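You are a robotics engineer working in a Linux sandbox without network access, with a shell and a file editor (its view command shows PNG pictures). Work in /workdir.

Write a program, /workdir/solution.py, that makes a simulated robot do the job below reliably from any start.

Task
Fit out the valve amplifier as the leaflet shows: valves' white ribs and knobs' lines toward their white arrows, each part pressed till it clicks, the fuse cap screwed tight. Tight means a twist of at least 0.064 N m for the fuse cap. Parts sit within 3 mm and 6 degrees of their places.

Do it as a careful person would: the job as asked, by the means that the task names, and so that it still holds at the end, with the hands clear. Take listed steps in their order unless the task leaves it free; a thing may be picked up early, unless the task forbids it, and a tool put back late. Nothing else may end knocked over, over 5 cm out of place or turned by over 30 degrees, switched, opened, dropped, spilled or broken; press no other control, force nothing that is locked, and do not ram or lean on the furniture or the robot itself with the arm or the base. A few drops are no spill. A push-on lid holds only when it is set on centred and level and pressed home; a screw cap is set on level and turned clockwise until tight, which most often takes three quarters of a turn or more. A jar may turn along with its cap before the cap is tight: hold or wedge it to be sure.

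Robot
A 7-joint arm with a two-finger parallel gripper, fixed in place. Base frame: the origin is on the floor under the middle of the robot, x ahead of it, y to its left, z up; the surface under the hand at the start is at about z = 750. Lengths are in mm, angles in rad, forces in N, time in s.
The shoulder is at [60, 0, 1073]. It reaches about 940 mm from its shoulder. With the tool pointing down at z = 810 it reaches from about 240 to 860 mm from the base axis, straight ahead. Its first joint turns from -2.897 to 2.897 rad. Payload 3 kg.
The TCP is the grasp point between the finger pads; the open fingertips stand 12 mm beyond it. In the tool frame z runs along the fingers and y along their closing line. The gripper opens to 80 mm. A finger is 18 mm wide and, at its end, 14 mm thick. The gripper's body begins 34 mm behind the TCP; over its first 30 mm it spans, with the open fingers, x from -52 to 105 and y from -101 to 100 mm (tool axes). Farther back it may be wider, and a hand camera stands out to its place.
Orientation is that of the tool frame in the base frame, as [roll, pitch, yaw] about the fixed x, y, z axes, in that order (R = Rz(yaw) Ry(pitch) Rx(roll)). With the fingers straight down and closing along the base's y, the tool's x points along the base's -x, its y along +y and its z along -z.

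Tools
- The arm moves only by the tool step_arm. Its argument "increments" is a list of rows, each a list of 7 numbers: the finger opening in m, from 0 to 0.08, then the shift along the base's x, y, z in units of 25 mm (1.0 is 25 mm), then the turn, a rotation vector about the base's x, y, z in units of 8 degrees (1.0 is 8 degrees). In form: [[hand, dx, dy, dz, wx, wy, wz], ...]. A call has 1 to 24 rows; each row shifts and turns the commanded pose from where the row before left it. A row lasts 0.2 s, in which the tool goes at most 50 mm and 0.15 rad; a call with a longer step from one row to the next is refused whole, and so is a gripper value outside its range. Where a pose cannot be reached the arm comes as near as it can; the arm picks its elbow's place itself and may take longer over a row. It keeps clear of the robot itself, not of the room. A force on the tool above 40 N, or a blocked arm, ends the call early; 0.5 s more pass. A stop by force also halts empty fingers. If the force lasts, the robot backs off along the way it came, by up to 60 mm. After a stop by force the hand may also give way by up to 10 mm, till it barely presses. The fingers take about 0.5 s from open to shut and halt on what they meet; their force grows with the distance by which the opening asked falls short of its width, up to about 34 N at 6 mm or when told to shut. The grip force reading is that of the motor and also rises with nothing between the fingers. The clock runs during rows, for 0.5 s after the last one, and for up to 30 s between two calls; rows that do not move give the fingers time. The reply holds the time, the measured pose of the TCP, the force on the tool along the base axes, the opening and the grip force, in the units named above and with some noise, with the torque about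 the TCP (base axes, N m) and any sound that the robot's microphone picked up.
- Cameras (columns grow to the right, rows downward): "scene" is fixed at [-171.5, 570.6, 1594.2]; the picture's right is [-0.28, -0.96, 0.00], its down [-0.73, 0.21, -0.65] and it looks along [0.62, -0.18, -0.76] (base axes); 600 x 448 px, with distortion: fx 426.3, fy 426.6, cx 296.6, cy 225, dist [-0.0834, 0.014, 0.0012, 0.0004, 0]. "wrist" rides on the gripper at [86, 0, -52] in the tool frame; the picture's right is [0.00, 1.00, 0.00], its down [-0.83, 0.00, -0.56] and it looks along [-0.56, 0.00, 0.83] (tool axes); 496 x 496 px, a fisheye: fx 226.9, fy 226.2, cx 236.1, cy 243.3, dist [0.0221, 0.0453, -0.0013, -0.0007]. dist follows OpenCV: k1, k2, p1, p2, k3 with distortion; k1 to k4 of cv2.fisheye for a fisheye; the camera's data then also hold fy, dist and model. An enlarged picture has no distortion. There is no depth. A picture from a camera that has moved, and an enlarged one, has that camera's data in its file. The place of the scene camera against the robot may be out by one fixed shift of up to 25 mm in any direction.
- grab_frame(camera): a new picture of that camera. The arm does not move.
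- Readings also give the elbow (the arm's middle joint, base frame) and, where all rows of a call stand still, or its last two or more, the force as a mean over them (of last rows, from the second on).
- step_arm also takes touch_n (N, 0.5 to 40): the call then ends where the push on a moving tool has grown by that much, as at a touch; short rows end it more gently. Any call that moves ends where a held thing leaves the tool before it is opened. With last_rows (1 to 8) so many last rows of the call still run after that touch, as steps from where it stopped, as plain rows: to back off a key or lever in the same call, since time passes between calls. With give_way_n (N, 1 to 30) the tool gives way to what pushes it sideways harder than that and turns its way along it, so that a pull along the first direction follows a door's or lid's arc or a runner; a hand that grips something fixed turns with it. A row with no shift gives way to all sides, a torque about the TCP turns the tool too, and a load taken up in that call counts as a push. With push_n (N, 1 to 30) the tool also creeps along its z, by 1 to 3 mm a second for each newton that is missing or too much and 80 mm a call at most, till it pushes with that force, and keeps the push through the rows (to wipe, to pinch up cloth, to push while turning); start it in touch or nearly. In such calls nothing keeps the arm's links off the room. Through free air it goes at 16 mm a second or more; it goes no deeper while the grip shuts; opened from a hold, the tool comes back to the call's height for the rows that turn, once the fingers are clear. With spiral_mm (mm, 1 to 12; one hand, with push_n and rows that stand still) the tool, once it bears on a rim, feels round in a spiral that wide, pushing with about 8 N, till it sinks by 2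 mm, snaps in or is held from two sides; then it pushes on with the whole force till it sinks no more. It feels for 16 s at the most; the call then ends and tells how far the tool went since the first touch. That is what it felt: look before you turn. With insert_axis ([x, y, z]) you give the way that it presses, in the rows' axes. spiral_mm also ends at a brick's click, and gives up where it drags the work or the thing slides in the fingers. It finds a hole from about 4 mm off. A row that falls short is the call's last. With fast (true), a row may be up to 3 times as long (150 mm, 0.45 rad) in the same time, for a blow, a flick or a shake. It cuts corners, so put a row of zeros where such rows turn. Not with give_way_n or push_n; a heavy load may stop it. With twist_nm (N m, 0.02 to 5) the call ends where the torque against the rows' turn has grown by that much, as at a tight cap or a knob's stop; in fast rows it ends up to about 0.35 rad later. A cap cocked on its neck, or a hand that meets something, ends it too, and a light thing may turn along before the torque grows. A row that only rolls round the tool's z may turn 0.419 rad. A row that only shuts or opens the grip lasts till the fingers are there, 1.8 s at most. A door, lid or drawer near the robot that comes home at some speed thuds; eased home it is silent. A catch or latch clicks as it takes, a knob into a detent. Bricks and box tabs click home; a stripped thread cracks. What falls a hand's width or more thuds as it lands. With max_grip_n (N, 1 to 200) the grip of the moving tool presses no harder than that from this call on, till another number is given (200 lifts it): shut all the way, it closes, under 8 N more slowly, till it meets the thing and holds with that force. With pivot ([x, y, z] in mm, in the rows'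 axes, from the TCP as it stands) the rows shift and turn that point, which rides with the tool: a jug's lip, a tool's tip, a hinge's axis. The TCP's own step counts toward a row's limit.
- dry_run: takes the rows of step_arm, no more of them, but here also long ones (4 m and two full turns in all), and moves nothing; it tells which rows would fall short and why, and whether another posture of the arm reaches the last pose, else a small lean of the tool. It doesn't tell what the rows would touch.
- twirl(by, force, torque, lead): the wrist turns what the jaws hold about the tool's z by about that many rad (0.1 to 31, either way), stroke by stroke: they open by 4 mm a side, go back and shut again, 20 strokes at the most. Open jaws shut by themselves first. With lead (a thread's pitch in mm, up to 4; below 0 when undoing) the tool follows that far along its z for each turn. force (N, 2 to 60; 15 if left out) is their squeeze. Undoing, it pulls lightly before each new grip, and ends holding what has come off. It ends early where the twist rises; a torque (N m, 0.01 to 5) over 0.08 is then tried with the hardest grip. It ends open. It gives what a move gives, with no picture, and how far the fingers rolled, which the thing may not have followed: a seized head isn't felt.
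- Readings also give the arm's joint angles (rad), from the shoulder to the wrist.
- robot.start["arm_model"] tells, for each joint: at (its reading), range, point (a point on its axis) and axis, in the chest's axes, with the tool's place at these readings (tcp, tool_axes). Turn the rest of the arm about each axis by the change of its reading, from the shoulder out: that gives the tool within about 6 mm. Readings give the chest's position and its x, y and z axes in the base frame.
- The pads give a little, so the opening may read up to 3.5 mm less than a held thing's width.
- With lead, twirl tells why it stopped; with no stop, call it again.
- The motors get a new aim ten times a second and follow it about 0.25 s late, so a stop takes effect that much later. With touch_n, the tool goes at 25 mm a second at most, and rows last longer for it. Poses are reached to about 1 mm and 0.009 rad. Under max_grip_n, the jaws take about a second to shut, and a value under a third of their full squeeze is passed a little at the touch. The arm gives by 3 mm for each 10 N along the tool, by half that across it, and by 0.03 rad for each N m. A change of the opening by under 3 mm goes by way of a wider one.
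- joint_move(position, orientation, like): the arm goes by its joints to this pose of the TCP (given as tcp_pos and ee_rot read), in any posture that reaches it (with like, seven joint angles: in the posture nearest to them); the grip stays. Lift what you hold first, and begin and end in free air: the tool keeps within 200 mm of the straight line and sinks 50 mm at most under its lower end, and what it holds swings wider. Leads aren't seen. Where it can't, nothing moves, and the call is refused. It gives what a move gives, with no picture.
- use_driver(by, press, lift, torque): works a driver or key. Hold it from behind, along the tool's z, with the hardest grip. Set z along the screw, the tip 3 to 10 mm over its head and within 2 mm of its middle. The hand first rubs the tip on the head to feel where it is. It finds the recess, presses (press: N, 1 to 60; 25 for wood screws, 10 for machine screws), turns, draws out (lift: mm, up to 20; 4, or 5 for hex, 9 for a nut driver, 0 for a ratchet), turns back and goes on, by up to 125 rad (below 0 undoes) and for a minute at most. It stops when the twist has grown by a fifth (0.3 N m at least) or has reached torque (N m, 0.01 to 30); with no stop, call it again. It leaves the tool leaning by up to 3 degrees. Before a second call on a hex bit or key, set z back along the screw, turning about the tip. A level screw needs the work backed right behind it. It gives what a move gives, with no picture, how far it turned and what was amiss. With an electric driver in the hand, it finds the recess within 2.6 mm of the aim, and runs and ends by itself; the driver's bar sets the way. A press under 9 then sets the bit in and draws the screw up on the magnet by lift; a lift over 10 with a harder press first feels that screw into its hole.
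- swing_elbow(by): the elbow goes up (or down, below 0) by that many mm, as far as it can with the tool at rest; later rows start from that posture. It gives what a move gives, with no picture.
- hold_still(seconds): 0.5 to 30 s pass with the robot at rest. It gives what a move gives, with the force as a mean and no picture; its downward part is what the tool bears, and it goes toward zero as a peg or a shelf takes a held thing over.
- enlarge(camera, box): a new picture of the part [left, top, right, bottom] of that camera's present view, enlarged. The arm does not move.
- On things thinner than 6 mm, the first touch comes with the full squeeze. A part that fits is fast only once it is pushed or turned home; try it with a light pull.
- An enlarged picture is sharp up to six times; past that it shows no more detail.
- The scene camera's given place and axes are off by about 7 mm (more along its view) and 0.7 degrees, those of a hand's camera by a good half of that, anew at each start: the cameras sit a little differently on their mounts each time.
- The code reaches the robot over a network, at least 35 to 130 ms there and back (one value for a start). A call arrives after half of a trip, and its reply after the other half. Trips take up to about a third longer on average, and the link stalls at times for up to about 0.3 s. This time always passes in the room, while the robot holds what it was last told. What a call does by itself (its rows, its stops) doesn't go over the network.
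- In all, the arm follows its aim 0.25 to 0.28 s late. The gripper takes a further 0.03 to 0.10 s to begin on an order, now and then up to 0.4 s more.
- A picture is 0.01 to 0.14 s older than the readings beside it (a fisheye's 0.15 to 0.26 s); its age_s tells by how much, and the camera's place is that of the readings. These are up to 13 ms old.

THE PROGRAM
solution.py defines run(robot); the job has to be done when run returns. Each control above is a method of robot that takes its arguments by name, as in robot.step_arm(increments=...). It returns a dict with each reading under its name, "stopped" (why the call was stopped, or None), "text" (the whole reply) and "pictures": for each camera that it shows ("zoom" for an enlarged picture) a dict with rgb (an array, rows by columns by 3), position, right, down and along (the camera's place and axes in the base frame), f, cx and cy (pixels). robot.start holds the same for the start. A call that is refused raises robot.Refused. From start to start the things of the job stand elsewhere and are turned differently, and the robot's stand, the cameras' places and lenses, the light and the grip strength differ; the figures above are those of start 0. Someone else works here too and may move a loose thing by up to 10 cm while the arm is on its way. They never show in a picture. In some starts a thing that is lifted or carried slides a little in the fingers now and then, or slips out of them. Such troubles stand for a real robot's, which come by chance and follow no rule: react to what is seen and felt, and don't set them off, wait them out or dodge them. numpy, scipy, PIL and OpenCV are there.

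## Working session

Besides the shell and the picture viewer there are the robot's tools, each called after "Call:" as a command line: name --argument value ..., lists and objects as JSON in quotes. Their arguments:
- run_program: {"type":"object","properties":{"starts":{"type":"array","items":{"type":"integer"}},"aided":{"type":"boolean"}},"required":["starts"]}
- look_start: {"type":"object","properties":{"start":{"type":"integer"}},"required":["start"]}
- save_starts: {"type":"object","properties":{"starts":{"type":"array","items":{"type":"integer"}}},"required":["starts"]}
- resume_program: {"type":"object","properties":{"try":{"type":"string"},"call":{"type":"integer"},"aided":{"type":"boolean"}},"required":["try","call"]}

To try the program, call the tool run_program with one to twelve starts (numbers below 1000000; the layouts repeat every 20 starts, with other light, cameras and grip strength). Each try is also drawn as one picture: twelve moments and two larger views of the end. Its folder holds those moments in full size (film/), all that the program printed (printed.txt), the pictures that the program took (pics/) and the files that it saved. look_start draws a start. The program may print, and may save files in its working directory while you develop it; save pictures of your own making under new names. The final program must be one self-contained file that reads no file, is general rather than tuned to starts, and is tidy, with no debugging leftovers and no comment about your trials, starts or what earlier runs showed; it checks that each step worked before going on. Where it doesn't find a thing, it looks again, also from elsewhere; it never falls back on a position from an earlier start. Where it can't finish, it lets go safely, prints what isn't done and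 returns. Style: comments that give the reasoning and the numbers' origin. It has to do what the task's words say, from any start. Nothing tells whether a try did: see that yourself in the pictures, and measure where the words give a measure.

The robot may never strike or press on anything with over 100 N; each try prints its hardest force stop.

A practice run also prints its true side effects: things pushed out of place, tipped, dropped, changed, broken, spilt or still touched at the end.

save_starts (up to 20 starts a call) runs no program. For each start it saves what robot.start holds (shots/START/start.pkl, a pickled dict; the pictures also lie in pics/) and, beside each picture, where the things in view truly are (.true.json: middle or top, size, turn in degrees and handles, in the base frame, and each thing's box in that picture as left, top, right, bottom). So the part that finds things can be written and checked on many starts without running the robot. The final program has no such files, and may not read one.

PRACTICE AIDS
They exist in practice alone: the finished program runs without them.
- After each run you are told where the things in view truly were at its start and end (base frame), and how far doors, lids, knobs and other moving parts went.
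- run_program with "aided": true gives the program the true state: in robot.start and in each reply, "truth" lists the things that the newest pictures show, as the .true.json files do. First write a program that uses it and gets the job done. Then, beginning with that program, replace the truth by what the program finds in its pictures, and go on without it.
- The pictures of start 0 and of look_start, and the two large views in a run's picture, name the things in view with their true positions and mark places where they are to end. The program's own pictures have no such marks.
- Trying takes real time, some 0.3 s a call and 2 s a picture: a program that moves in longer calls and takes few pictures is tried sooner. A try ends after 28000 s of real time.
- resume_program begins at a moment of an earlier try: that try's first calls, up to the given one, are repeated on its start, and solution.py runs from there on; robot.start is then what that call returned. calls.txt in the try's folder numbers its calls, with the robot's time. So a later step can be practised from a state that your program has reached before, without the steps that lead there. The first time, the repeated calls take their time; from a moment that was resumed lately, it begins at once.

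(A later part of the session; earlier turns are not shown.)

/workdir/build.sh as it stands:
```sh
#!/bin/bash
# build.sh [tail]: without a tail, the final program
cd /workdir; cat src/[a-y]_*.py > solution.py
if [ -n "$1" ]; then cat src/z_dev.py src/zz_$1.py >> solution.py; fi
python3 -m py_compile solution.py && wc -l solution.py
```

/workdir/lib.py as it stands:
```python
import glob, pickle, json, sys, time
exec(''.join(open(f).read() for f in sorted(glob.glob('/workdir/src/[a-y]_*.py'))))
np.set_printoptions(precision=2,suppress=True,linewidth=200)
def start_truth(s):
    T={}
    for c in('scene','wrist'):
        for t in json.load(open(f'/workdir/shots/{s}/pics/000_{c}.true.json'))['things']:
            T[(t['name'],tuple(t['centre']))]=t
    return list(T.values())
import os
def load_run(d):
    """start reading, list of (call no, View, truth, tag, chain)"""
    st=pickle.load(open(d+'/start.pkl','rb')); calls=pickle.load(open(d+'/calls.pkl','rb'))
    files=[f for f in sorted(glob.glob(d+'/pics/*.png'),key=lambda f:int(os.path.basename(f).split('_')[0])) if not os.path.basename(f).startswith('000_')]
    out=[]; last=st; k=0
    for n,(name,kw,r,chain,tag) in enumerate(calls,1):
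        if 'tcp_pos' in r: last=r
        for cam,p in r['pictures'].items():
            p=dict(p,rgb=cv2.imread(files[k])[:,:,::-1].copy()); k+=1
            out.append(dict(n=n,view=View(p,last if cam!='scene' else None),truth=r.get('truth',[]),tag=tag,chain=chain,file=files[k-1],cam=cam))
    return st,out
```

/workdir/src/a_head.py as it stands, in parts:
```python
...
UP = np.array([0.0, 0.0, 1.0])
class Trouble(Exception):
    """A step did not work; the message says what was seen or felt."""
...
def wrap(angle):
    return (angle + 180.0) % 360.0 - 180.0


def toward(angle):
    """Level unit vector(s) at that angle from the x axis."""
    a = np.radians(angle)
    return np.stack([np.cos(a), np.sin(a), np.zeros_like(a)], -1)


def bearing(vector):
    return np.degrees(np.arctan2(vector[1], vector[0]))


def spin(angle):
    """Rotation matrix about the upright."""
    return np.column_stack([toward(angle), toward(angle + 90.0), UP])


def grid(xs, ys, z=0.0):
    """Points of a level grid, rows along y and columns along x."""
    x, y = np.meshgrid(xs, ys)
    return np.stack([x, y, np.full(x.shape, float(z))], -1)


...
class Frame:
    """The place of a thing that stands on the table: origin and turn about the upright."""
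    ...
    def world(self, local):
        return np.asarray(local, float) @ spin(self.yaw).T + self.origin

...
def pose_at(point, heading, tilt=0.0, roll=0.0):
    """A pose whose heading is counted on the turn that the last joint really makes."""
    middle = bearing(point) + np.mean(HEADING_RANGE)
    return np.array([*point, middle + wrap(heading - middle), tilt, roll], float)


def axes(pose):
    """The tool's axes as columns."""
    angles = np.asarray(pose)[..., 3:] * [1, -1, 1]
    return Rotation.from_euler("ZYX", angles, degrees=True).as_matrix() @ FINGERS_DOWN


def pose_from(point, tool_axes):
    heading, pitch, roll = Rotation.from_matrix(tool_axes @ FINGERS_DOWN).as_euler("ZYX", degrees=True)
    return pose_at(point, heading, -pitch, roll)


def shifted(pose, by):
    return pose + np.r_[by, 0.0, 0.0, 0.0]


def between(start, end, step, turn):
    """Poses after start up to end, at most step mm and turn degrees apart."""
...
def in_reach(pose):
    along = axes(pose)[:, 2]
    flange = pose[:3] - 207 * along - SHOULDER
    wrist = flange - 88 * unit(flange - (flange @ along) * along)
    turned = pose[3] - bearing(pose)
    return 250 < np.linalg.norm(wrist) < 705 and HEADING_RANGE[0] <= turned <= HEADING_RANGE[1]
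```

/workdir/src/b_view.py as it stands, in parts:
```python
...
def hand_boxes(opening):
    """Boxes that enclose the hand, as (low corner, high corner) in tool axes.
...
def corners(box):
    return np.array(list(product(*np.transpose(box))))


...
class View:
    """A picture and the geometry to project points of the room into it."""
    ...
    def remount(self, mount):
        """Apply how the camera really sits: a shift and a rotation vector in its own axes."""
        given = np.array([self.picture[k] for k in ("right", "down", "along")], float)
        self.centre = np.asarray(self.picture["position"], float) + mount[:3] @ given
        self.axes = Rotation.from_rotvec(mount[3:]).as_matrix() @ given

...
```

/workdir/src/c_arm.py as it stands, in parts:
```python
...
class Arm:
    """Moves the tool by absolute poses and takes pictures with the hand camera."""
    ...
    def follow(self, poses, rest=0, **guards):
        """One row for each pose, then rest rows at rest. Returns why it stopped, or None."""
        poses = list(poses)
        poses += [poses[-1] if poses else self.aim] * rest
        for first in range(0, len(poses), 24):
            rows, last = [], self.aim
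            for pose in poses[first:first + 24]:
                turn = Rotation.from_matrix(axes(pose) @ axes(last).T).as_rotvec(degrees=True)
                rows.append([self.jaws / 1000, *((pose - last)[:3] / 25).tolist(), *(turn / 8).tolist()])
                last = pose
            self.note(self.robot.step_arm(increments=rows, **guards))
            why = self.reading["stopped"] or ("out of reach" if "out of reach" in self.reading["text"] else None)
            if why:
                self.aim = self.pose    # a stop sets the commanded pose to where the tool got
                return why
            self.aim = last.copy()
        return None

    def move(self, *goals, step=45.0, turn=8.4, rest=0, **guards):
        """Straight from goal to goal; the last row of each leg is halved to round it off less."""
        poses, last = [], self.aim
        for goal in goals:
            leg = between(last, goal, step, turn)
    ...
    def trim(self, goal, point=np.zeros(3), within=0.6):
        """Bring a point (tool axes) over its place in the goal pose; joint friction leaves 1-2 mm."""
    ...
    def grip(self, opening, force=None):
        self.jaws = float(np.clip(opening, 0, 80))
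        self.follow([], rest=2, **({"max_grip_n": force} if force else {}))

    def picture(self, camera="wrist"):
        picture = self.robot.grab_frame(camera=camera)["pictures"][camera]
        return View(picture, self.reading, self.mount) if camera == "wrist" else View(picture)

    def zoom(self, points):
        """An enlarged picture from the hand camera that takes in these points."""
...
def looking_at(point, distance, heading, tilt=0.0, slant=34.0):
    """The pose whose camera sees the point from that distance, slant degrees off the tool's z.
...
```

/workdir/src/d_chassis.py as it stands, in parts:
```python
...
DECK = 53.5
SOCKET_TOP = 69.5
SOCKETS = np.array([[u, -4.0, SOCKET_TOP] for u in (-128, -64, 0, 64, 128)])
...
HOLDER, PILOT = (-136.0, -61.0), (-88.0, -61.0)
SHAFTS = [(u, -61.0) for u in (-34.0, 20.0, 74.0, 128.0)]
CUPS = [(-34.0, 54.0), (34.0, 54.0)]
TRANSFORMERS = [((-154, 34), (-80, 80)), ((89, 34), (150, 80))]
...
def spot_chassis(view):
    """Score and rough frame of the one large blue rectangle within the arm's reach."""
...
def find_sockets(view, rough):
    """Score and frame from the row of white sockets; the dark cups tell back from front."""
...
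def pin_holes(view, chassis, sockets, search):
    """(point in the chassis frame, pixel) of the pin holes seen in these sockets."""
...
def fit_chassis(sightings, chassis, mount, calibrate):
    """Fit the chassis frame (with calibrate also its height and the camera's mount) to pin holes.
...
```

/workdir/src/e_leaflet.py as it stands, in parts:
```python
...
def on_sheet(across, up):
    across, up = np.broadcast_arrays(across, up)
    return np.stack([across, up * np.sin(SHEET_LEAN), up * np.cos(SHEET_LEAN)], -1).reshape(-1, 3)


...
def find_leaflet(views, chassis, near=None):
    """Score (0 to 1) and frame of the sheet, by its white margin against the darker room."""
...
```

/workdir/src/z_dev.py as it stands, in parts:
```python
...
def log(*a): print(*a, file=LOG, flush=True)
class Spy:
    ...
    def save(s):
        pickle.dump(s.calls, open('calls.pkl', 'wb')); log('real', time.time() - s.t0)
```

```bash
cd /workdir/src && cat > f_kinds.py <<'EOF'


# ---------------------------------------------------------------- the parts

@dataclass(frozen=True, eq=False)
class Kind:
    """A kind of part. All are round; heights count from the foot (a valve's spigot tip)."""
    name: str
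    outline: tuple      # (height, radius) from the foot up, measured in close pictures
    grips: tuple        # heights for the TCP, the firmest first; the pads reach 12 lower
    width: float        # what the opening reads when it is held
    stands: float       # its foot over the table, on the board or in the tray
    sits: float         # its foot over the table once it is home
    entry: float        # how far above home it first meets its seat
    mark: float = None  # where its rib or line has to point, in the chassis frame
    squeeze: float = 25.0

    @property
    def height(self):
        return self.outline[-1][0]

    def radius(self, height):
        return np.interp(height, *np.transpose(self.outline))


def valve(name, glass, grips):
    # The valves' arrows are in front of the sockets, the knobs' arrows behind the shafts.
    outline = ((0, 4), (13.9, 4), (14, 15), (32, 15), (32.1, 13), *glass)
    return Kind(name, outline, grips, 26.0, 6.0, 55.7, 14.0, mark=-90.0)


FUSE = Kind("fuse", ((0, 3.2), (32, 3.2)), (35.5,), 5.9, 6.0, 54.0, 23.0, squeeze=15.0)
JEWEL = Kind("lamp jewel", ((0, 9.5), (9, 9.5), (9.5, 8.3), (15, 7), (20, 2)), (14.5, 16.5), 18.7, 6.0, 58.4, 14.0)
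CAP = Kind("fuse cap", ((0, 11.5), (20.3, 11.5), (22, 4)), (18.0, 21.0), 22.2, 6.0, 72.7, 13.5)
KNOB = Kind("pointer knob", ((0, 12.3), (2.5, 12.3), (3, 10.4), (19.3, 9.2)), (18.0, 21.0, 24.0), 19.6, 6.0, 58.3,
            12.0, mark=90.0)
CAPACITOR = Kind("capacitor", ((0, 17), (56.7, 17)), (46.0, 52.0, 56.0), 33.5, 20.0, 54.4, 11.0)
SHIELD = Kind("valve shield", ((0, 19.6), (77.7, 19.6)), (66.0, 73.0, 77.0), 39.5, 20.0, 54.3, 71.0)
PREAMP = valve("preamp valve", ((61, 13), (69, 6)), (56.0, 62.0, 65.0))
OUTPUT = valve("output valve", ((82, 13), (90, 6)), (76.0, 83.0))
RECTIFIER = valve("rectifier valve", ((69, 19), (83, 13), (94, 13), (102, 6)), (95.5,))

# The leaflet's steps 2 to 8 (step 1 is the bare chassis): what goes where.
STEPS = [(FUSE, HOLDER), (JEWEL, PILOT), (CAP, HOLDER),
         *[(KNOB, shaft) for shaft in SHAFTS],
         *[(CAPACITOR, cup) for cup in CUPS],
         *[(PREAMP, socket) for socket in SOCKETS[3:]],
         *[(SHIELD, socket) for socket in SOCKETS[3:]],
         (RECTIFIER, SOCKETS[0]), *[(OUTPUT, socket) for socket in SOCKETS[1:3]]]


@dataclass(eq=False)
class Part:
    """A part and its place, in the base frame or, while it is held, in tool axes."""
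    kind: Kind
    foot: np.ndarray
    turn: np.ndarray = field(default_factory=lambda: np.eye(3))   # columns: mark, sideways, axis

    def at(self, local):
        return np.asarray(local, float) @ self.turn.T + self.foot

    def in_tool(self, pose):
        return Part(self.kind, (self.foot - pose[:3]) @ axes(pose), axes(pose).T @ self.turn)

    def in_room(self, pose):
        return Part(self.kind, axes(pose) @ self.foot + pose[:3], axes(pose) @ self.turn)

    def pose_to_put(self, foot, turn):
        """The tool pose that brings this held part to that place."""
        tool = turn @ self.turn.T
        return pose_from(foot - tool @ self.foot, tool)
EOF
cat > g_plan.py <<'EOF'


# ---------------------------------------------------------------- keeping clear

def round_points(outline):
    """Points about 5 mm apart on the side and the top of an upright round thing."""
    heights, radii = np.transpose(outline)
    rings = [(z, np.interp(z, heights, radii)) for z in np.arange(heights[0], heights[-1], 8.0)]
    rings += [*outline, *[(heights[-1], r) for r in np.arange(1.0, radii[-1], 6.0)]]
    return np.vstack([r * toward(np.linspace(0, 360, int(1.3 * r) + 3, endpoint=False)) + z * UP for z, r in rings])


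def block_points(low, high, bottom, top):
    """Points on the top and the sides of a level box."""
    xs, ys = (np.linspace(a, b, int((b - a) / 7) + 2) for a, b in zip(low, high))
    lid = grid(xs, ys)
    rim = np.vstack([lid[0], lid[-1], lid[:, 0], lid[:, -1]])
    return np.vstack([lid.reshape(-1, 3) + top * UP, *[rim + z * UP for z in np.arange(top - 12, bottom, -12)]])


def chassis_points():
    posts = [(HOLDER, ((DECK, 11.5), (67, 11.5), (67.1, 7), (77, 7))),
             (PILOT, ((DECK, 10.6), (57, 10.6), (57.1, 5), (72, 5))),
             *[(shaft, ((DECK, 7), (58, 7), (58.1, 3.2), (70, 3.2))) for shaft in SHAFTS],
             *[(socket, ((DECK, 17), (SOCKET_TOP, 16))) for socket in SOCKETS],
             *[(cup, ((DECK, 21), (65, 21))) for cup in CUPS]]
    return np.vstack([block_points((-160, -85), (160, 85), 0, DECK),
                      *[block_points(low, high, DECK, 111.0) for low, high in TRANSFORMERS],
                      *[round_points(outline) + [*place[:2], 0] for place, outline in posts]])


def leaflet_points():
    across, up = np.linspace(-SHEET_HALF_WIDTH, SHEET_HALF_WIDTH, 43), np.linspace(SHEET_LOW, SHEET_HIGH, 39)
    # Its prop runs from the top edge down to the table some 45 mm farther back.
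    prop = on_sheet(across, SHEET_HIGH)[:, None] + np.linspace(0, 1, 20)[:, None] * [0, 45, -265]
    return np.vstack([on_sheet(*np.meshgrid(across, up)), prop[[0, -1]].reshape(-1, 3)])


def clearance(poses, points, opening, held=None):
    """The least gap (up to 30) between the points and the hand, with its part, at these poses.

    The fingers are placed more exactly than the far ends of the hand, so their gap counts double.
    """
    low, high = np.moveaxis(hand_boxes(opening), 1, 0)
    weight = np.where(np.arange(len(low)) < 4, 1.0, 2.0)
    least = 30.0
    for pose, tool in zip(poses, axes(np.array(poses))):
        local = (points - pose[:3]) @ tool
        local = local[(np.abs(local[:, :2]) < 140).all(1) & (local[:, 2] < 140)]
        close = local[local[:, 2] < 30, None]
        gaps = np.linalg.norm(np.maximum(np.maximum(low - close, close - high), 0), axis=-1) * weight
        least = gaps.min(initial=least)
        if held:
            x, y, z = ((local - held.foot) @ held.turn).T
            widest = max(r for _, r in held.kind.outline)
            gaps = np.hypot(np.maximum(np.hypot(x, y) - widest, 0), np.maximum(np.maximum(-z, z - held.kind.height), 0))
            least = gaps.min(initial=least)
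    return float(least)


ROOMY, TIGHT = 9.0, 3.0   # gaps: ample, and the least that the errors of sight and arm allow
SPARE = 11.0              # the open fingers stand this much wider than the part


def rating(pose, points, opening):
    """The cost of working straight down onto this pose: 0 where it is roomy, inf where it can't be."""
    if not (in_reach(pose) and in_reach(shifted(pose, 110 * UP))):
        return np.inf
    gap = clearance([shifted(pose, rise * UP) for rise in (0, 15, 40)], points, opening)
    return np.inf if gap < TIGHT else 6.0 * max(ROOMY - gap, 0)


def best_placing(held, foot, yaw, points, heading):
    """Cost and pose for putting the held part upright at foot: turned to yaw or, with yaw None,
    so that the hand heads as nearly along heading as there is room."""
    if yaw is None:
        plain = heading - held.pose_to_put(foot, np.eye(3))[3]
        options = [(0.05 * abs(turn), plain + turn) for turn in sorted(range(-100, 101, 10), key=abs)]
    else:
        options = [(0.0, yaw)]
    best = (np.inf, None)
    for cost, angle in options:
        if cost < best[0]:
            pose = held.pose_to_put(foot, spin(angle))
            best = min(best, (cost + rating(pose, points, held.kind.width + SPARE), pose), key=lambda b: b[0])
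    return best


def best_grasp(part, points, heading, onward):
    """Cost and pose of the best grasp from above of an upright part.

    heading is the preferred one; onward(held) is the cost of putting the part down so held.
    A tilt leaves the pads upright and gains reach. A roll tips the part, so it comes last.
    """
    options = [(0.08 * abs(turn) + 0.3 * abs(tilt) + 4.0 * rank + (25 + 2.0 * abs(roll) if roll else 0),
                turn, tilt, roll, height)
               for turn in range(-120, 121, 6) for tilt in (0, 8, 16, 24, -8) for roll in (0, -5, 5, -10, 10, -15, 15)
               for rank, height in enumerate(part.kind.grips)]
    best = (np.inf, None)
    for cost, turn, tilt, roll, height in sorted(options):
        if cost >= best[0]:
            break
        pose = pose_at(part.at(height * UP), heading + turn, tilt, roll)
        cost += rating(pose, points, part.kind.width + SPARE)
        if cost < best[0]:
            cost += onward(part.in_tool(pose_at(pose[:3], heading + turn, tilt)))
            best = min(best, (cost, pose), key=lambda b: b[0])
    return best


def route(start, goal, points, opening, held, front):
    """Corners of a way that goes up, across and down, as low as leaves 14 mm of room.

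    Where the leaflet is in the way it bends toward front.
    """
    def level(pose, height):
        return np.r_[pose[:2], height, pose[3:]]

    lowest = max(start[2], goal[2])
    options = [(rise + 0.5 * bend, rise, bend) for rise in np.arange(0, 1140 - lowest, 10) for bend in (0, 70, 140)]
    for _, rise, bend in sorted(options) or [(0, 0, 0)]:
        first, last = level(start, lowest + rise), level(goal, lowest + rise)
        way = [first, shifted((first + last) / 2, bend * front), last] if bend else [first, last]
        poses = [first] + [pose for a, b in zip(way, way[1:]) for pose in between(a, b, 15.0, 8.0)]
        if all(clearance(poses[k::4], points, opening, held) >= 14 for k in range(min(4, len(poses)))):
            return way + [goal]
    raise Trouble("there is no clear way for the hand")
EOF
cat > j_job.py <<'EOF'


# ---------------------------------------------------------------- the job

class Job:
    def __init__(self, robot):
        self.arm = Arm(robot)
        self.chassis = self.leaflet = None
        self.loose = []       # parts seen on the table
        self.fitted = []      # parts on the chassis, in its frame
        self.held = None      # the part in the fingers, in tool axes

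    @property
    def heading(self):
        """The heading at which the camera is in front of the chassis and looks at it."""
        return self.chassis.yaw + 90

    def obstacles(self, without=None):
        own = [chassis_points(), *[part.at(round_points(part.kind.outline)) for part in self.fitted]]
        rest = [part.at(round_points(part.kind.outline)) for part in self.loose if part is not without]
        return np.vstack([self.chassis.world(np.vstack(own)), self.leaflet.world(leaflet_points()), *rest])

    def go(self, *goals, **how):
        """A move that should meet nothing."""
        why = self.arm.move(*goals, **how)
        if why:
            raise Trouble(f"a move was stopped: {why}")

    def travel(self, goal):
        way = route(self.arm.aim, goal, self.obstacles(), max(self.arm.jaws, self.arm.opening), self.held,
                    -toward(self.heading))
        self.go(*way, rest=2)

    # ---- getting one's bearings

    def find_chassis(self):
        arm, start = self.arm, self.arm.robot.start
        views = [View(start["pictures"]["wrist"], start), View(start["pictures"]["scene"])]
        score, rough = max((spot_chassis(view) for view in views), key=lambda found: found[0])
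        over = pose_at(rough.world([0, -60, 330]), rough.yaw + 90)
        height = max(arm.aim[2], over[2])
        self.go(np.r_[arm.aim[:2], height, arm.aim[3:]], np.r_[over[:2], height, over[3:]], over, rest=2)
        view = arm.picture()
        score, self.chassis = find_sockets(view, rough)
        score, self.leaflet = find_leaflet([view], self.chassis)
        return view

    def calibrate(self, overview):
        arm, sightings = self.arm, []
        row = SOCKETS[[0, -1]] + [[-25, 0, 0], [25, 0, 0]]
        for distance, turn, tilt, slant in ((280, 0, 0, 25), (220, 75, 0, 30), (210, 10, 15, 34),
                                            (230, -10, -15, 20), (220, -75, 0, 30)):
            self.travel(looking_at(self.chassis.world(SOCKETS[2]), distance, self.heading + turn, tilt, slant))
            view = arm.zoom(self.chassis.world(row))
            sightings.append((view, pin_holes(view, self.chassis, SOCKETS, 12)))
            if len(sightings) == 1:
                self.chassis, _, _ = fit_chassis(sightings, self.chassis, arm.mount, False)
        self.chassis, arm.mount, miss = fit_chassis(sightings, self.chassis, arm.mount, True)
        overview.remount(arm.mount)
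        _, self.leaflet = find_leaflet([overview], self.chassis, self.leaflet)

    def check_chassis(self, place):
        arm = self.arm
        near = SOCKETS[np.argsort(np.linalg.norm(SOCKETS[:, :2] - place[:2], axis=1))[:3]]
        view = arm.zoom(self.chassis.world(np.vstack([near + [20, 20, 0], near - [20, 20, 0]])))
        self.seen_chassis(view)

    # ---- handling

    def seat(self, kind, place):
        """Where the foot of a part of this kind belongs, and its turn (None: any)."""
        return self.chassis.world([*place[:2], kind.sits]), None if kind.mark is None else self.chassis.yaw + kind.mark

    def choose(self, kind, place):
        """The loose part of this kind that is best to get at, and the grasp for it."""
        foot, yaw = self.seat(kind, place)
        plans = []
        for part in self.loose:
            if part.kind is kind:
                points = self.obstacles(without=part)
                # The camera should face a valve's rib, and look along a knob's line.
                heading = self.heading if yaw is None else bearing(part.turn[:, 0]) - kind.mark + 90
                cost, grasp = best_grasp(part, points, heading,
                                         lambda held: best_placing(held, foot, yaw, points, self.heading)[0])
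                plans.append((cost, part, grasp))
        if not plans:
            raise Trouble(f"no {kind.name} is to be seen")
        cost, part, grasp = min(plans, key=lambda plan: plan[0])
        if grasp is None:
            raise Trouble(f"the hand has no room to take the {kind.name}")
        return part, grasp

    def pick(self, part, grasp):
        arm, kind = self.arm, part.kind
        height = grasp[2] - part.foot[2]
        arm.jaws = kind.width + SPARE
        self.travel(shifted(grasp, (kind.height + 28 - height) * UP))
        self.look_closely(part)
        grasp = np.r_[part.at(height * UP), grasp[3:]]
        arm.aim = shifted(arm.aim, 0.7 * (arm.pose - arm.aim)[:3])
        self.go(shifted(grasp, (kind.height + 20 - height) * UP), grasp, step=10, rest=1, touch_n=5)
        arm.grip(0, kind.squeeze)
        if abs(arm.opening - kind.width) > 3.5:
            raise Trouble(f"the fingers closed to {arm.opening} mm on the {kind.name}")
        self.loose.remove(part)
        self.held = part.in_tool(arm.pose)
        self.held.foot[1] = 0.0     # the fingers centre it
        self.go(shifted(arm.aim, 25 * UP), step=9, rest=2)
        self.look_in_hand()

    def put(self, place):
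        """Bring the held part over its seat and push it in. Returns the pose at which it is home."""
        arm, kind = self.arm, self.held.kind

        def home():
            cost, pose = best_placing(self.held, *self.seat(kind, place), self.obstacles(), self.heading)
            if pose is None:
                raise Trouble(f"the hand has no room to fit the {kind.name}")
            return pose

        self.travel(shifted(home(), (kind.entry + 16) * UP))
        self.check_chassis(place)
        self.look_in_hand()
        goal = home()
        above = shifted(goal, (kind.entry + 4) * UP)
        arm.aim = shifted(arm.aim, 0.7 * (arm.pose - arm.aim)[:3])
        self.go(above, step=10, rest=1)
        arm.trim(above, self.held.foot)
        arm.sounds = ""
        for _ in range(3):
            why = arm.move(shifted(goal, -1.5 * UP), step=3.5, rest=2, touch_n=5)
            gap = arm.pose[2] - goal[2]
            if gap < 7 or not why:
                return goal
            if arm.force[2] > 2:
                arm.follow([], rest=2, push_n=9, spiral_mm=4, insert_axis=[0, 0, -1])
        raise Trouble(f"the {kind.name} stops {gap:.0f} mm above its seat")

    def press(self, goal):
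        arm = self.arm
        for force in (12, 20, 28):
            if "snap" in arm.sounds:
                break
            arm.move(shifted(arm.aim, -(arm.pose[2] - goal[2] + arm.GIVE * force + 2) * UP), step=3, rest=2, touch_n=force)

    def let_go(self, rise):
        arm, kind = self.arm, self.held.kind
        if arm.force[2] > 3:
            arm.move(arm.pose, rest=1)
        arm.grip(kind.width + SPARE)
        self.held = None
        self.go(shifted(arm.aim, rise * UP), step=20, rest=2)

    def screw(self, goal):
        arm = self.arm
        points = self.obstacles()
        middle = self.chassis.world([*HOLDER, 0])
        middle[2] = arm.pose[2] - 1
        first = arm.aim[3]
        headings = np.arange(first - 150, first + 151, 5.0)
        free = [rating(np.r_[middle - 3 * UP, h, 0, 0], points, CAP.width + SPARE) < 15 for h in headings]
        runs, _ = ndimage.label(free)
        room = headings[runs == runs[30]] if free[30] else np.array([first])
        low, high = room[0], min(room[-1], room[0] + 150)
        turned = 0.0
        for stroke in range(40):
            start = arm.pose[3]
            push = {"push_n": 4} if turned < 120 else {}
            why = arm.follow(between(arm.aim, np.r_[arm.aim[:3], low, arm.aim[4:]], 10, 20), rest=2, twist_nm=0.16, **push)
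            turned += start - arm.pose[3]
            if why and start - arm.pose[3] < 10:
                return
            if not why or arm.pose[3] < low + 15:
                height = middle[2] - min(turned / 360, 3.0)
                arm.grip(CAP.width + SPARE)
                back = np.r_[middle[:2], height, high, 0, 0]
                self.go(np.r_[back[:3], arm.aim[3:]], back, turn=20, rest=1)
                arm.trim(back, within=1.0)
                arm.grip(0, 28)
        raise Trouble("the fuse cap does not get tight")

    def fit(self, kind, place):
        arm = self.arm
        self.pick(*self.choose(kind, place))
        goal = self.put(place)
        if kind is CAP:
            self.screw(goal)
        elif kind is not FUSE:
            self.press(goal)
        top = self.held.in_room(arm.pose).at(kind.height * UP)[2]
        self.let_go(top + 24 - arm.pose[2])
        self.fitted.append(Part(kind, np.r_[place[:2], kind.sits], spin(kind.mark or 0.0)))
        self.check_fitted(self.fitted[-1])
EOF
python3 - <<'EOF'
p='/workdir/src/c_arm.py'; s=open(p).read()
s=s.replace("""            if why:
                self.aim = self.pose    # a stop sets the commanded pose to where the tool got
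                return why
            self.aim = last.copy()
""","""            self.aim = last.copy()
            if why or "push_n" in guards:
                # The commanded pose is now where the tool got, plus what it gives under the push.
                self.aim = shifted(self.pose, -self.GIVE * self.force[2] * UP)
            if why:
                return why
""")
open(p,'w').write(s)
EOF
cat > zz_aided.py <<'EOF'
KINDS = {k.name: k for k, _ in STEPS}
def true_part(t):
    k = KINDS[t['name']]
    return Part(k, np.array([*t['centre'][:2], t['foot_top_z'][0]], float), spin(t['yaw'] + (k.mark or 0.0)))
def around(part, m=8):
    r = max(r for _, r in part.kind.outline) + m
    return part.at(corners([(-r, -r, 0), (r, r, part.kind.height)]))
class Aided(Job):
    def truth_of(self, part):
        self.arm.picture(); mid = part.at(part.kind.height / 2 * UP)
        T = [t for t in self.arm.robot.truth if t['name'] == part.kind.name]
        return min(T, key=lambda t: np.linalg.norm(t['centre'] - mid), default=None), mid
    def tag(self, what, part=None):
        self.arm.robot.tag = dict(what=what, mount=self.arm.mount, chassis=(self.chassis.origin, self.chassis.yaw), leaflet=(self.leaflet.origin, self.leaflet.yaw), part=part and (part.kind.name, part.foot.copy(), part.turn.copy()))
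    def survey(self):
        arm = self.arm
        for name, spot, d, slant in (('tray', [310, -35, 60], 300, 25), ('board', [-290, -110, 10], 300, 18)):
            c = self.chassis.world(spot); self.travel(looking_at(c, d, self.heading, 0, slant))
            self.tag(name + '_wide'); arm.picture()
            new = [true_part(t) for t in arm.robot.truth if t['name'] in KINDS and (self.chassis.local(t['centre'])[0] > 0) == (name == 'tray')]
            self.loose += new
            self.tag(name); arm.zoom(np.vstack([around(p, 20) for p in new]))
        log('loose', len(self.loose))
    def look_closely(self, part):
        self.tag('pre_wide', part); t, mid = self.truth_of(part)
        self.tag('pre', part); self.arm.zoom(around(part))
        if t is None: log('!! no truth'); return
        if np.linalg.norm(t['centre'] - mid) > 2.5: log('!! MOVED', t, mid); raise Trouble('moved')
    def look_in_hand(self):
        part = self.held.in_room(self.arm.pose)
        self.tag('hand_wide', part); t, mid = self.truth_of(part)
        self.tag('hand', part); self.arm.zoom(around(part))
        if t is None: log('!! no truth'); return
        e = (t['centre'] - mid) @ axes(self.arm.pose)
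        log('  hand', part.kind.name, e, 'tilt', t['tilt'], 'yaw', round(wrap(t['yaw'] + (part.kind.mark or 0) - bearing(part.turn[:, 0]))), '!! SLID' if np.abs(e).max() > 2 or t['tilt'] > 1 else '')
        if np.abs(e).max() > 2: self.held.foot += e * [1, 0, 1]
    def check_chassis(self, place):
        self.tag('seat'); super().check_chassis(place)
    def seen_chassis(self, view):
        holes = pin_holes(view, self.chassis, SOCKETS, 4)
        if len(holes) >= 6:
            f, _, miss = fit_chassis([(view, holes)], self.chassis, self.arm.mount, False)
            log('  chassis', len(holes), self.chassis.local(f.world(np.mean([h[0] for h in holes], 0))) - np.mean([h[0] for h in holes], 0), round(f.yaw - self.chassis.yaw, 2), round(miss, 2))
        else: log('  chassis not seen', len(holes))
    def check_fitted(self, own):
        part = Part(own.kind, self.chassis.world(own.foot), spin(self.chassis.yaw) @ own.turn)
        self.tag('done_wide', part); t, mid = self.truth_of(part)
        self.tag('done', part); self.arm.zoom(around(part))
        log('DONE', part.kind.name, t and (t['centre'] - mid, 'tilt', t['tilt'], 'yaw', round(wrap(t['yaw'] - self.chassis.yaw))), repr(self.arm.sounds))
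        if own.kind is FUSE and self.arm.robot.start['tcp_pos'][0] > 400:
            arm = self.arm; arm.grip(0); p = arm.aim.copy(); arm.trim(np.r_[part.foot[:2], p[2:]])
            arm.move(shifted(arm.aim, -30 * UP), step=3, rest=2, touch_n=18); arm.move(p)
def run(robot):
    spy = Spy(robot)
    try:
        job = Aided(spy); job.calibrate(job.find_chassis())
        log('cal', job.chassis, job.arm.mount[:3], np.degrees(job.arm.mount[3:]), job.leaflet)
        job.survey()
        for kind, place in STEPS:
            log('STEP', kind.name, place)
            try: job.fit(kind, place)
            except Trouble as e:
                log('!! TROUBLE', e); print(kind.name, e)
                if job.held: job.tag('trouble'); job.arm.picture(); log([(t['name'], t['centre'], t['tilt']) for t in spy.truth]); break
                if str(e) == 'moved':
                    job.arm.move(shifted(job.arm.aim, 120 * UP)); old = [p.foot for p in job.loose]; job.loose = []; job.survey()
                    job.loose = [p for p in job.loose if abs(job.chassis.local(p.foot)[0]) > 165]
                    log('!! now', [(p.kind.name, p.foot) for p in job.loose if min(np.linalg.norm(p.foot - o) for o in old) > 2]); job.fit(kind, place)
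    finally:
        spy.save()
EOF
cd /workdir && ./build.sh aided && cat > t5.py <<'EOF'
from lib import *
KINDS = {k.name: k for k, _ in STEPS}
def true_part(t):
    k = KINDS[t['name']]
    return Part(k, np.array([*t['centre'][:2], t['foot_top_z'][0]], float), spin(t['yaw'] + (k.mark or 0.0)))
st,V=load_run('runs/019_start27')
class R: start=st
job=Job(R); job.chassis=Frame(np.array([579.17,395.26,749.8]),-42.44); job.leaflet=Frame(np.array([266.73,634.92,749.8]),-45.06)
T={tuple(t['centre']):t for v in V for t in v['truth'] if t['name'] in KINDS}
job.loose=[true_part(t) for t in T.values()]; print(len(job.loose))
for kind,place in STEPS:
    t=time.time(); part,g=job.choose(kind,place); pts=job.obstacles(part); held=part.in_tool(g)
    c,p=best_placing(held,*job.seat(kind,place),pts,job.heading)
    job.loose.remove(part); t1=time.time()
    way=route(shifted(g,25*UP),shifted(p,(kind.entry+16)*UP),pts,kind.width,held,-toward(job.heading))
    print(kind.name,g,round(clearance([g],pts,kind.width+SPARE),1),p,round(clearance([p],pts,kind.width+SPARE),1),len(way),round(way[0][2]),f'{t1-t:.1f} {time.time()-t1:.1f}')
    job.fitted.append(Part(kind, np.r_[place[:2], kind.sits]))
EOF
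python3 t5.py
```

```text
1027 solution.py
16
fuse [333.   440.   791.5   47.56   0.     0.  ] 30.0 [437.64 442.02 839.3   37.56  -0.     0.  ] 3.3 3 878 5.2 0.0
lamp jewel [252.   522.   770.5   47.56   0.     0.  ] 19.9 [473.06 409.63 822.7   27.56  -0.     0.  ] 10.0 3 873 0.1 0.0
fuse cap [292.   481.   774.    47.56   0.     0.  ] 26.1 [437.64 442.02 840.5   47.56  -0.     0.  ] 19.5 3 870 0.0 0.0
pointer knob [310. 534. 774.  14.   8.   0.] 8.9 [512.91 373.19 826.1   41.56   8.    -0.  ] 13.7 3 884 1.2 0.0
pointer knob [279. 565. 774.  69.   0.   0.] 11.9 [552.77 336.75 826.1   41.56  -0.     0.  ] 19.0 3 884 1.0 0.0
pointer knob [373. 471. 774.   6.  24.   0.] 9.2 [592.62 300.31 826.1   53.56  24.     0.  ] 15.7 3 884 0.9 0.0
pointer knob [342. 502. 774.  25.   0.   0.] 10.1 [632.47 263.87 826.1   17.56  -0.     0.  ] 20.8 3 884 0.0 0.0
capacitor [647.    91.   816.    47.56   0.     0.  ] 10.3 [590.52 458.05 850.2    7.56  -0.     0.  ] 12.1 3 897 0.3 0.0
capacitor [737.     0.   816.    47.56   0.     0.  ] 10.3 [640.7  412.17 850.2   47.56  -0.     0.  ] 11.2 3 927 0.0 0.0
preamp valve [692.  45. 812.  54.   0.   0.] 12.9 [623.7  349.12 861.5   41.56  -0.     0.  ] 30.0 3 922 0.4 0.0
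preamp valve [737.  91. 821.  -3.   0.   0.] 9.0 [670.93 305.93 870.5   29.56  -0.     0.  ] 29.3 3 930 0.4 0.0
valve shield [692.   136.   836.    47.56   0.     0.  ] 23.4 [623.7  349.12 870.1   47.56  -0.     0.  ] 19.8 3 957 0.0 0.0
valve shield [783.    45.   836.    47.56   0.     0.  ] 30.0 [670.93 305.93 870.1    7.56  -0.     0.  ] 9.2 3 957 0.2 0.0
rectifier valve [783.  136.  851.5  70.    0.    0. ] 30.0 [482.01 478.68 901.    47.56  -0.     0.  ] 30.0 4 961 0.0 0.0
output valve [737. 181. 832.  -5.   0.   0.] 30.0 [529.24 435.5  881.5   17.56  -0.     0.  ] 9.5 4 922 0.1 0.0
output valve [828.  90. 832.  80.   0.   0.] 30.0 [576.47 392.31 881.5   47.56  -0.     0.  ] 15.0 3 982 0.0 0.0
```

```bash
cd /workdir && python3 - <<'EOF'
p='/workdir/src/g_plan.py'; s=open(p).read()
s=s.replace("""    if yaw is None:
        plain =""","""    points = points[np.linalg.norm((points - foot)[:, :2], axis=1) > 9]   # not the seat itself
    if yaw is None:
        plain =""")
open(p,'w').write(s)
EOF
./build.sh aided
```

```text
1028 solution.py
```

Call:
run_program --starts '[27]' --aided true

```text
start 27: the program ran to its end; ended at 390 s after 332 calls; force stops 0; side effects: none; picture: runs/020_start27/film.png
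truly, at the start (base frame, mm): amplifier chassis middle [579.0, 395.0, 805.0], turned -42.0 degrees; fuse middle [333.0, 440.0, 772.0], turned -45.0 degrees; rectifier valve middle [783.0, 136.0, 807.0], turned -20.0 degrees; output valve middle [737.0, 181.0, 801.0], turned -65.0 degrees; output valve middle [828.0, 90.0, 801.0], turned -10.0 degrees; preamp valve middle [737.0, 91.0, 790.0], turned -75.0 degrees; preamp valve middle [692.0, 45.0, 790.0], turned -30.0 degrees; valve shield middle [692.0, 136.0, 809.0], turned -45.0 degrees; capacitor middle [647.0, 91.0, 798.0], turned -45.0 degrees; valve shield middle [783.0, 45.0, 809.0], turned -45.0 degrees; capacitor middle [737.0, 0.0, 798.0], turned -45.0 degrees; pointer knob middle [279.0, 565.0, 766.0], turned -15.0 degrees; pointer knob middle [310.0, 534.0, 766.0], turned -70.0 degrees; pointer knob middle [342.0, 502.0, 766.0], turned -35.0 degrees; pointer knob middle [373.0, 471.0, 766.0], turned -90.0 degrees; lamp jewel middle [252.0, 522.0, 766.0], turned -45.0 degrees
truly, at the end (base frame, mm): amplifier chassis middle [579.0, 395.0, 805.0], turned -42.0 degrees; fuse middle [437.0, 441.0, 820.0], turned -45.0 degrees; rectifier valve middle [482.0, 478.0, 857.0], turned -42.0 degrees; output valve middle [529.0, 434.0, 851.0], turned -42.0 degrees; output valve middle [576.0, 391.0, 851.0], turned -42.0 degrees; preamp valve middle [671.0, 305.0, 841.0], turned -42.0 degrees; preamp valve middle [623.0, 348.0, 841.0], turned -42.0 degrees; valve shield middle [624.0, 349.0, 843.0], turned -44.0 degrees; capacitor middle [591.0, 458.0, 835.0], turned -85.0 degrees; valve shield middle [671.0, 306.0, 843.0], turned -74.0 degrees; capacitor middle [641.0, 412.0, 833.0], turned -45.0 degrees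; pointer knob middle [553.0, 336.0, 817.0], turned -42.0 degrees; pointer knob middle [513.0, 372.0, 817.0], turned -43.0 degrees; pointer knob middle [633.0, 263.0, 817.0], turned -42.0 degrees; pointer knob middle [593.0, 300.0, 817.0], turned -42.0 degrees; lamp jewel middle [473.0, 409.0, 818.0], turned -44.0 degrees
fuse cap no fuse cap is to be seen
```

```bash
cd /workdir; d=$(ls -d runs/*_start27|tail -1); grep -v "^[0-9]" $d/x.txt | cut -c1-200; grep -c . $d/x.txt
```

```text
cal Frame(origin=array([579.11, 395.21, 750.15]), yaw=np.float64(-42.27801114693244)) [ 3.54  4.24 -2.8 ] [ 0.08 -0.33  0.42] Frame(origin=array([265.51, 634.87, 750.15]), yaw=np.float64(-44.8125))
loose 15
STEP fuse (-136.0, -61.0)
  hand fuse [ 0.14  0.23 -0.7 ] tilt 0 yaw 0 
  chassis 16 [0.16 0.24 0.  ] 0.01 0.03
  hand fuse [ 0.21  0.31 -0.  ] tilt 0 yaw 0 
DONE fuse (array([-0.44, -0.57, -0.15]), 'tilt', 0, 'yaw', -3) ''
STEP lamp jewel (-88.0, -61.0)
  hand lamp jewel [ 0.3   0.09 -0.1 ] tilt 0 yaw 1 
  chassis 8 [-0.17  0.07  0.  ] 0.0 0.01
  hand lamp jewel [ 0.11  0.36 -0.7 ] tilt 1 yaw 1 
DONE lamp jewel (array([ 0.04, -0.28, -0.55]), 'tilt', 0, 'yaw', -2) 'heard: snap'
STEP fuse cap (-136.0, -61.0)
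!! TROUBLE no fuse cap is to be seen
STEP pointer knob (-34.0, -61.0)
  hand pointer knob [-0.18  0.16 -0.03] tilt 0 yaw 0 
  chassis 8 [-0.22 -0.02  0.  ] 0.04 0.02
  hand pointer knob [-0.07  0.04 -0.95] tilt 0 yaw 0 
DONE pointer knob (array([ 0.09,  0.05, -1.1 ]), 'tilt', 0, 'yaw', -1) 'heard: snap'
STEP pointer knob (20.0, -61.0)
  hand pointer knob [0.04 0.36 0.05] tilt 1 yaw 1 
  chassis 8 [-0.23  0.11  0.  ] 0.0 0.01
  hand pointer knob [ 0.21  0.26 -0.35] tilt 1 yaw 0 
DONE pointer knob (array([ 0.13, -0.62, -1.1 ]), 'tilt', 0, 'yaw', 0) 'heard: snap'
STEP pointer knob (74.0, -61.0)
  hand pointer knob [ 0.99 -0.35 -0.17] tilt 1 yaw 0 
  chassis 16 [ 0.05 -0.21  0.  ] 0.06 0.02
  hand pointer knob [ 0.49  0.49 -0.71] tilt 1 yaw 0 
DONE pointer knob (array([ 0.18, -0.3 , -1.1 ]), 'tilt', 0, 'yaw', 0) 'heard: snap'
STEP pointer knob (128.0, -61.0)
  hand pointer knob [ 0.26 -0.46 -0.85] tilt 0 yaw 0 
  chassis 16 [-0.34  0.55  0.  ] 0.07 0.1
  hand pointer knob [ 0.38  0.58 -1.26] tilt 0 yaw 0 
DONE pointer knob (array([ 0.23, -0.97, -1.1 ]), 'tilt', 0, 'yaw', 0) 'heard: snap'
STEP capacitor (-34.0, 54.0)
  hand capacitor [0.05 0.11 0.45] tilt 0 yaw 0 
  chassis 24 [ 0.08 -0.25  0.  ] 0.02 0.01
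  hand capacitor [-0.15 -0.25 -0.35] tilt 0 yaw 0 
DONE capacitor (array([ 0.72, -0.04,  2.1 ]), 'tilt', 1, 'yaw', -43) 'heard: snap'
STEP capacitor (34.0, 54.0)
  hand capacitor [-0.77  0.73 -0.15] tilt 0 yaw 0 
  chassis 24 [ 0.14 -0.11  0.  ] 0.03 0.02
  hand capacitor [-0.52 -0.03 -0.25] tilt 0 yaw 0 
DONE capacitor (array([ 0.41, -0.29,  0.1 ]), 'tilt', 2, 'yaw', -3) 'heard: snap'
STEP preamp valve [64.  -4.  69.5]
  hand preamp valve [-0.15  0.02  0.3 ] tilt 0 yaw 0 
  chassis 24 [ 0.15 -0.08  0.  ] 0.02 0.03
  hand preamp valve [ 0.77  0.1  -0.3 ] tilt 0 yaw 0 
DONE preamp valve (array([-0.77, -1.2 ,  0.65]), 'tilt', 0, 'yaw', 0) 'heard: snap'
STEP preamp valve [128.   -4.   69.5]
  hand preamp valve [ 0.71 -0.58 -0.1 ] tilt 0 yaw 0 
  chassis 8 [-0.21 -0.18  0.  ] 0.06 0.02
  hand preamp valve [ 0.15 -0.38 -0.4 ] tilt 0 yaw 0 
DONE preamp valve (array([-0.12, -1.14,  0.65]), 'tilt', 0, 'yaw', 0) 'heard: snap'
STEP valve shield [64.  -4.  69.5]
  hand valve shield [-0.3  -0.91 -0.46] tilt 0 yaw 0 
  chassis 8 [-0.08  0.01  0.  ] 0.02 0.02
  hand valve shield [-0.51 -0.85 -0.05] tilt 0 yaw 0 
DONE valve shield (array([ 0.23, -0.2 , -0.3 ]), 'tilt', 0, 'yaw', -2) 'heard: snap'
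STEP valve shield [128.   -4.   69.5]
  hand valve shield [ 0.02 -0.01 -0.45] tilt 0 yaw 1 
  chassis 8 [-0.04  0.11  0.  ] 0.05 0.02
  hand valve shield [-0.43 -0.18 -0.35] tilt 0 yaw 1 
DONE valve shield (array([-0.12, -0.14, -0.3 ]), 'tilt', 0, 'yaw', -32) 'heard: snap'
STEP rectifier valve [-128.    -4.    69.5]
  hand rectifier valve [ 0.36 -0.01 -0.2 ] tilt 0 yaw 0 
  chassis 16 [-0.05 -0.33  0.  ] -0.15 0.02
  hand rectifier valve [-0.18  0.27 -0.6 ] tilt 0 yaw 0 
DONE rectifier valve (array([ 0.29, -0.36,  0.15]), 'tilt', 0, 'yaw', 0) 'heard: snap'
STEP output valve [-64.   -4.   69.5]
  hand output valve [ 0.09 -0.98 -0.2 ] tilt 0 yaw 0 
  chassis 6 [-0.06  0.04  0.  ] 0.08 0.01
  hand output valve [ 0.08 -0.64  0.4 ] tilt 1 yaw 1 
DONE output valve (array([-0.06, -1.31,  0.15]), 'tilt', 0, 'yaw', 0) 'heard: snap'
STEP output valve [ 0.  -4.  69.5]
  hand output valve [-0.1 -0.6 -0.2] tilt 0 yaw 0 
  chassis 7 [-0.17  0.12  0.  ] 0.22 0.05
  hand output valve [ 0.01  0.01 -0.29] tilt 0 yaw 0 
DONE output valve (array([-0.41, -1.25,  0.15]), 'tilt', 0, 'yaw', 0) 'heard: snap'
real 680.7349154949188
267
```

```bash
cd /workdir && d=runs/020_start27; awk '/^STEP capacitor/,/^STEP valve shield/' $d/x.txt | grep "^[0-9]\|STEP" | sed 's/stopped in row \([0-9]*\): the force on the tool changed[^'"'"']*/TOUCH\1/; s/  */ /g' | cut -c1-150 | head -64
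```

```text
STEP capacitor (-34.0, 54.0)
153 184.8 move<go<travel 9 [647.6 91. 854.3 47.7 -0.1 -0. ] F [ 0.5 -0.1 -0.4] o 44.7 
156 187.4 move<go<pick 6 [647.1 91.6 816.2 47.7 -0.1 -0. ] F [-0.1 -0.7 0.8] o 44.7 
157 188.6 grip<pick<fit 2 [647.1 91.5 816.2 47.7 -0.1 -0. ] F [-0.1 -0.1 0. ] o 33.5 
158 190.2 move<go<pick 5 [647.4 92.3 841.3 47.7 -0.1 -0. ] F [-0. 0.1 -0.1] o 33.5 
161 194.4 move<go<travel 16 [590.3 457.3 878.5 8. -0.3 0. ] F [ 0.2 0.1 -0.9] o 33.5 
165 196.1 move<go<put 3 [590.2 459.5 865.3 8. -0.3 0. ] F [-0.5 0. -0.6] o 33.5 
166 197.1 move<trim<put 2 [591.1 458.5 865.9 8. -0.4 0. ] F [ 0.1 0.7 -1.6] o 33.5 
167 198.4 move<put<fit 7 [591.1 457.8 860.2 8.1 -0.3 0. ] F [-0.3 -1. 0.7] o 33.5 ['TOUCH3']
168 199.9 move<put<fit 6 [591.2 457.8 855.8 7.5 -0.3 -0. ] F [-0.2 -0.2 -0.3] o 33.5 ['TOUCH4']
169 201.5 move<press<fit 7 [591.2 457.8 853.3 7.5 -0.3 -0.1] F [ 1.6 0.6 -1.8] o 33.5 ['TOUCH5']
170 203.4 move<press<fit 7 [591.8 457.9 850.5 7.6 -0.3 -0.1] F [-7. -8. 15.9] o 33.5 ['heard: snap', 'TOUCH7']
171 204.4 move<let_go<fit 2 [591.5 457.7 852.6 7.5 -0.3 -0. ] F [ 1.7 2.1 -8.4] o 33.5 
172 206.1 grip<let_go<fit 2 [591.6 457.8 852.6 7.5 -0.3 -0. ] F [ 0.1 -0.1 -0. ] o 44.4 
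173 207.6 move<go<let_go 4 [592.6 457.9 892.8 7.6 -0.3 -0. ] F [-0.2 0. 0.1] o 44.4 
STEP capacitor (34.0, 54.0)
176 211.5 move<go<travel 15 [736.8 2.3 861.7 47.7 -0.1 -0.1] F [ 0.4 0.2 -0.1] o 44.4 
179 214.3 move<go<pick 7 [736.6 -0.6 818.5 47.7 -0.1 -0.1] F [ 0.3 0.3 -0.1] o 44.4 
180 215.6 grip<pick<fit 2 [736.8 -0.7 818.3 47.7 -0.1 -0. ] F [-0.2 0. 0.3] o 33.6 
181 217.2 move<go<pick 5 [736.6 -1.5 842.8 47.7 -0.2 -0. ] F [-0. -0.2 -0.4] o 33.6 
184 222.1 move<go<travel 19 [640.2 411.2 882.7 47.7 -0.2 -0. ] F [ 0.2 0. -1.3] o 33.6 
188 223.7 move<go<put 3 [640.1 412.3 868.9 47.7 -0.1 -0. ] F [ 0.1 0.3 -1.2] o 33.6 
189 225.4 move<put<fit 7 [639.8 410.8 857.5 47.7 -0.1 -0. ] F [-0.7 0.2 -3. ] o 33.6 ['TOUCH5']
190 227.2 move<press<fit 7 [641. 411.9 853.1 47.7 -0.1 -0. ] F [-0.6 0.8 -6.4] o 33.6 ['heard: snap', 'TOUCH6']
191 228.9 grip<let_go<fit 2 [641. 411.9 853.2 47.7 -0.1 -0. ] F [-0.2 -0.2 -0.2] o 44.7 
192 230.3 move<go<let_go 4 [641. 412.4 888.1 47.7 -0.1 -0. ] F [ 0.2 -0.3 0.1] o 44.7 
STEP preamp valve [64. -4. 69.5]
195 234.3 move<go<travel 13 [693.9 44.5 853.1 54. 0.2 -0.1] F [ 0.2 0.1 -0.4] o 37.2 
198 237.0 move<go<pick 6 [691.5 45.1 811.5 54. 0.2 -0.1] F [0.3 0.1 0.1] o 37.2 
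199 238.3 grip<pick<fit 2 [691.4 45.1 811.3 54. 0.2 -0.1] F [-0. 0.2 0.2] o 26.4 
200 239.9 move<go<pick 5 [691.7 45.7 836.1 54. 0.2 -0.1] F [-0.3 0.1 -0.2] o 26.4 
203 243.7 move<go<travel 14 [621.4 350.4 891.5 42.1 -0. -0.2] F [ 0.1 0.3 -0.9] o 26.4 
207 245.4 move<go<put 3 [623.6 349.1 878.5 42.1 -0. -0.2] F [-0.8 0.6 -1.3] o 26.1 
208 247.4 move<put<fit 8 [623.5 348.5 861.5 42. -0. -0.3] F [ 0. -0.4 -1. ] o 26.1 ['heard: snap', 'TOUCH7']
209 248.7 grip<let_go<fit 2 [623.7 348.4 861.9 42. -0. -0.3] F [ 0.1 0. -0.3] o 37.3 
210 250.1 move<go<let_go 4 [623. 348.4 899.8 42. -0. -0.3] F [-0.1 -0.4 0. ] o 37.3 
STEP preamp valve [128. -4. 69.5]
213 254.0 move<go<travel 13 [736. 90.3 853. -2.7 -0.2 0.2] F [-0.3 -0.1 0.1] o 37.3 
216 256.3 move<go<pick 5 [737.4 91.6 820.7 -2.7 -0.2 0.2] F [0.2 0.6 0. ] o 37.3 
217 257.6 grip<pick<fit 2 [737.4 91.6 820.6 -2.7 -0.2 0.2] F [ 0. 0. -0.1] o 25.6 
218 259.3 move<go<pick 5 [737.1 91.3 846. -2.7 -0.2 0.2] F [0.3 0.1 0. ] o 25.6 
221 262.6 move<go<travel 12 [671.4 306.4 899.7 29.8 -0.3 0.2] F [-0.1 0.3 -0.6] o 25.6 
225 264.2 move<go<put 3 [671.4 305.8 888.8 30.3 -0.3 0.1] F [ 0.2 0.3 -0.5] o 25.6 
226 266.5 move<put<fit 8 [671.4 305.6 870.5 30.4 -0.2 0.1] F [-3.4 -0.7 2.7] o 25.6 ['heard: snap', 'TOUCH8']
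227 267.8 grip<let_go<fit 2 [671.4 305.6 870.4 30.4 -0.2 0.1] F [-0.1 0.1 -0.3] o 36.8 
228 269.2 move<go<let_go 4 [671.2 306.5 899.2 30.4 -0.2 0.1] F [-0.3 -0. 0.4] o 36.8 
STEP valve shield [64. -4. 69.5]
```

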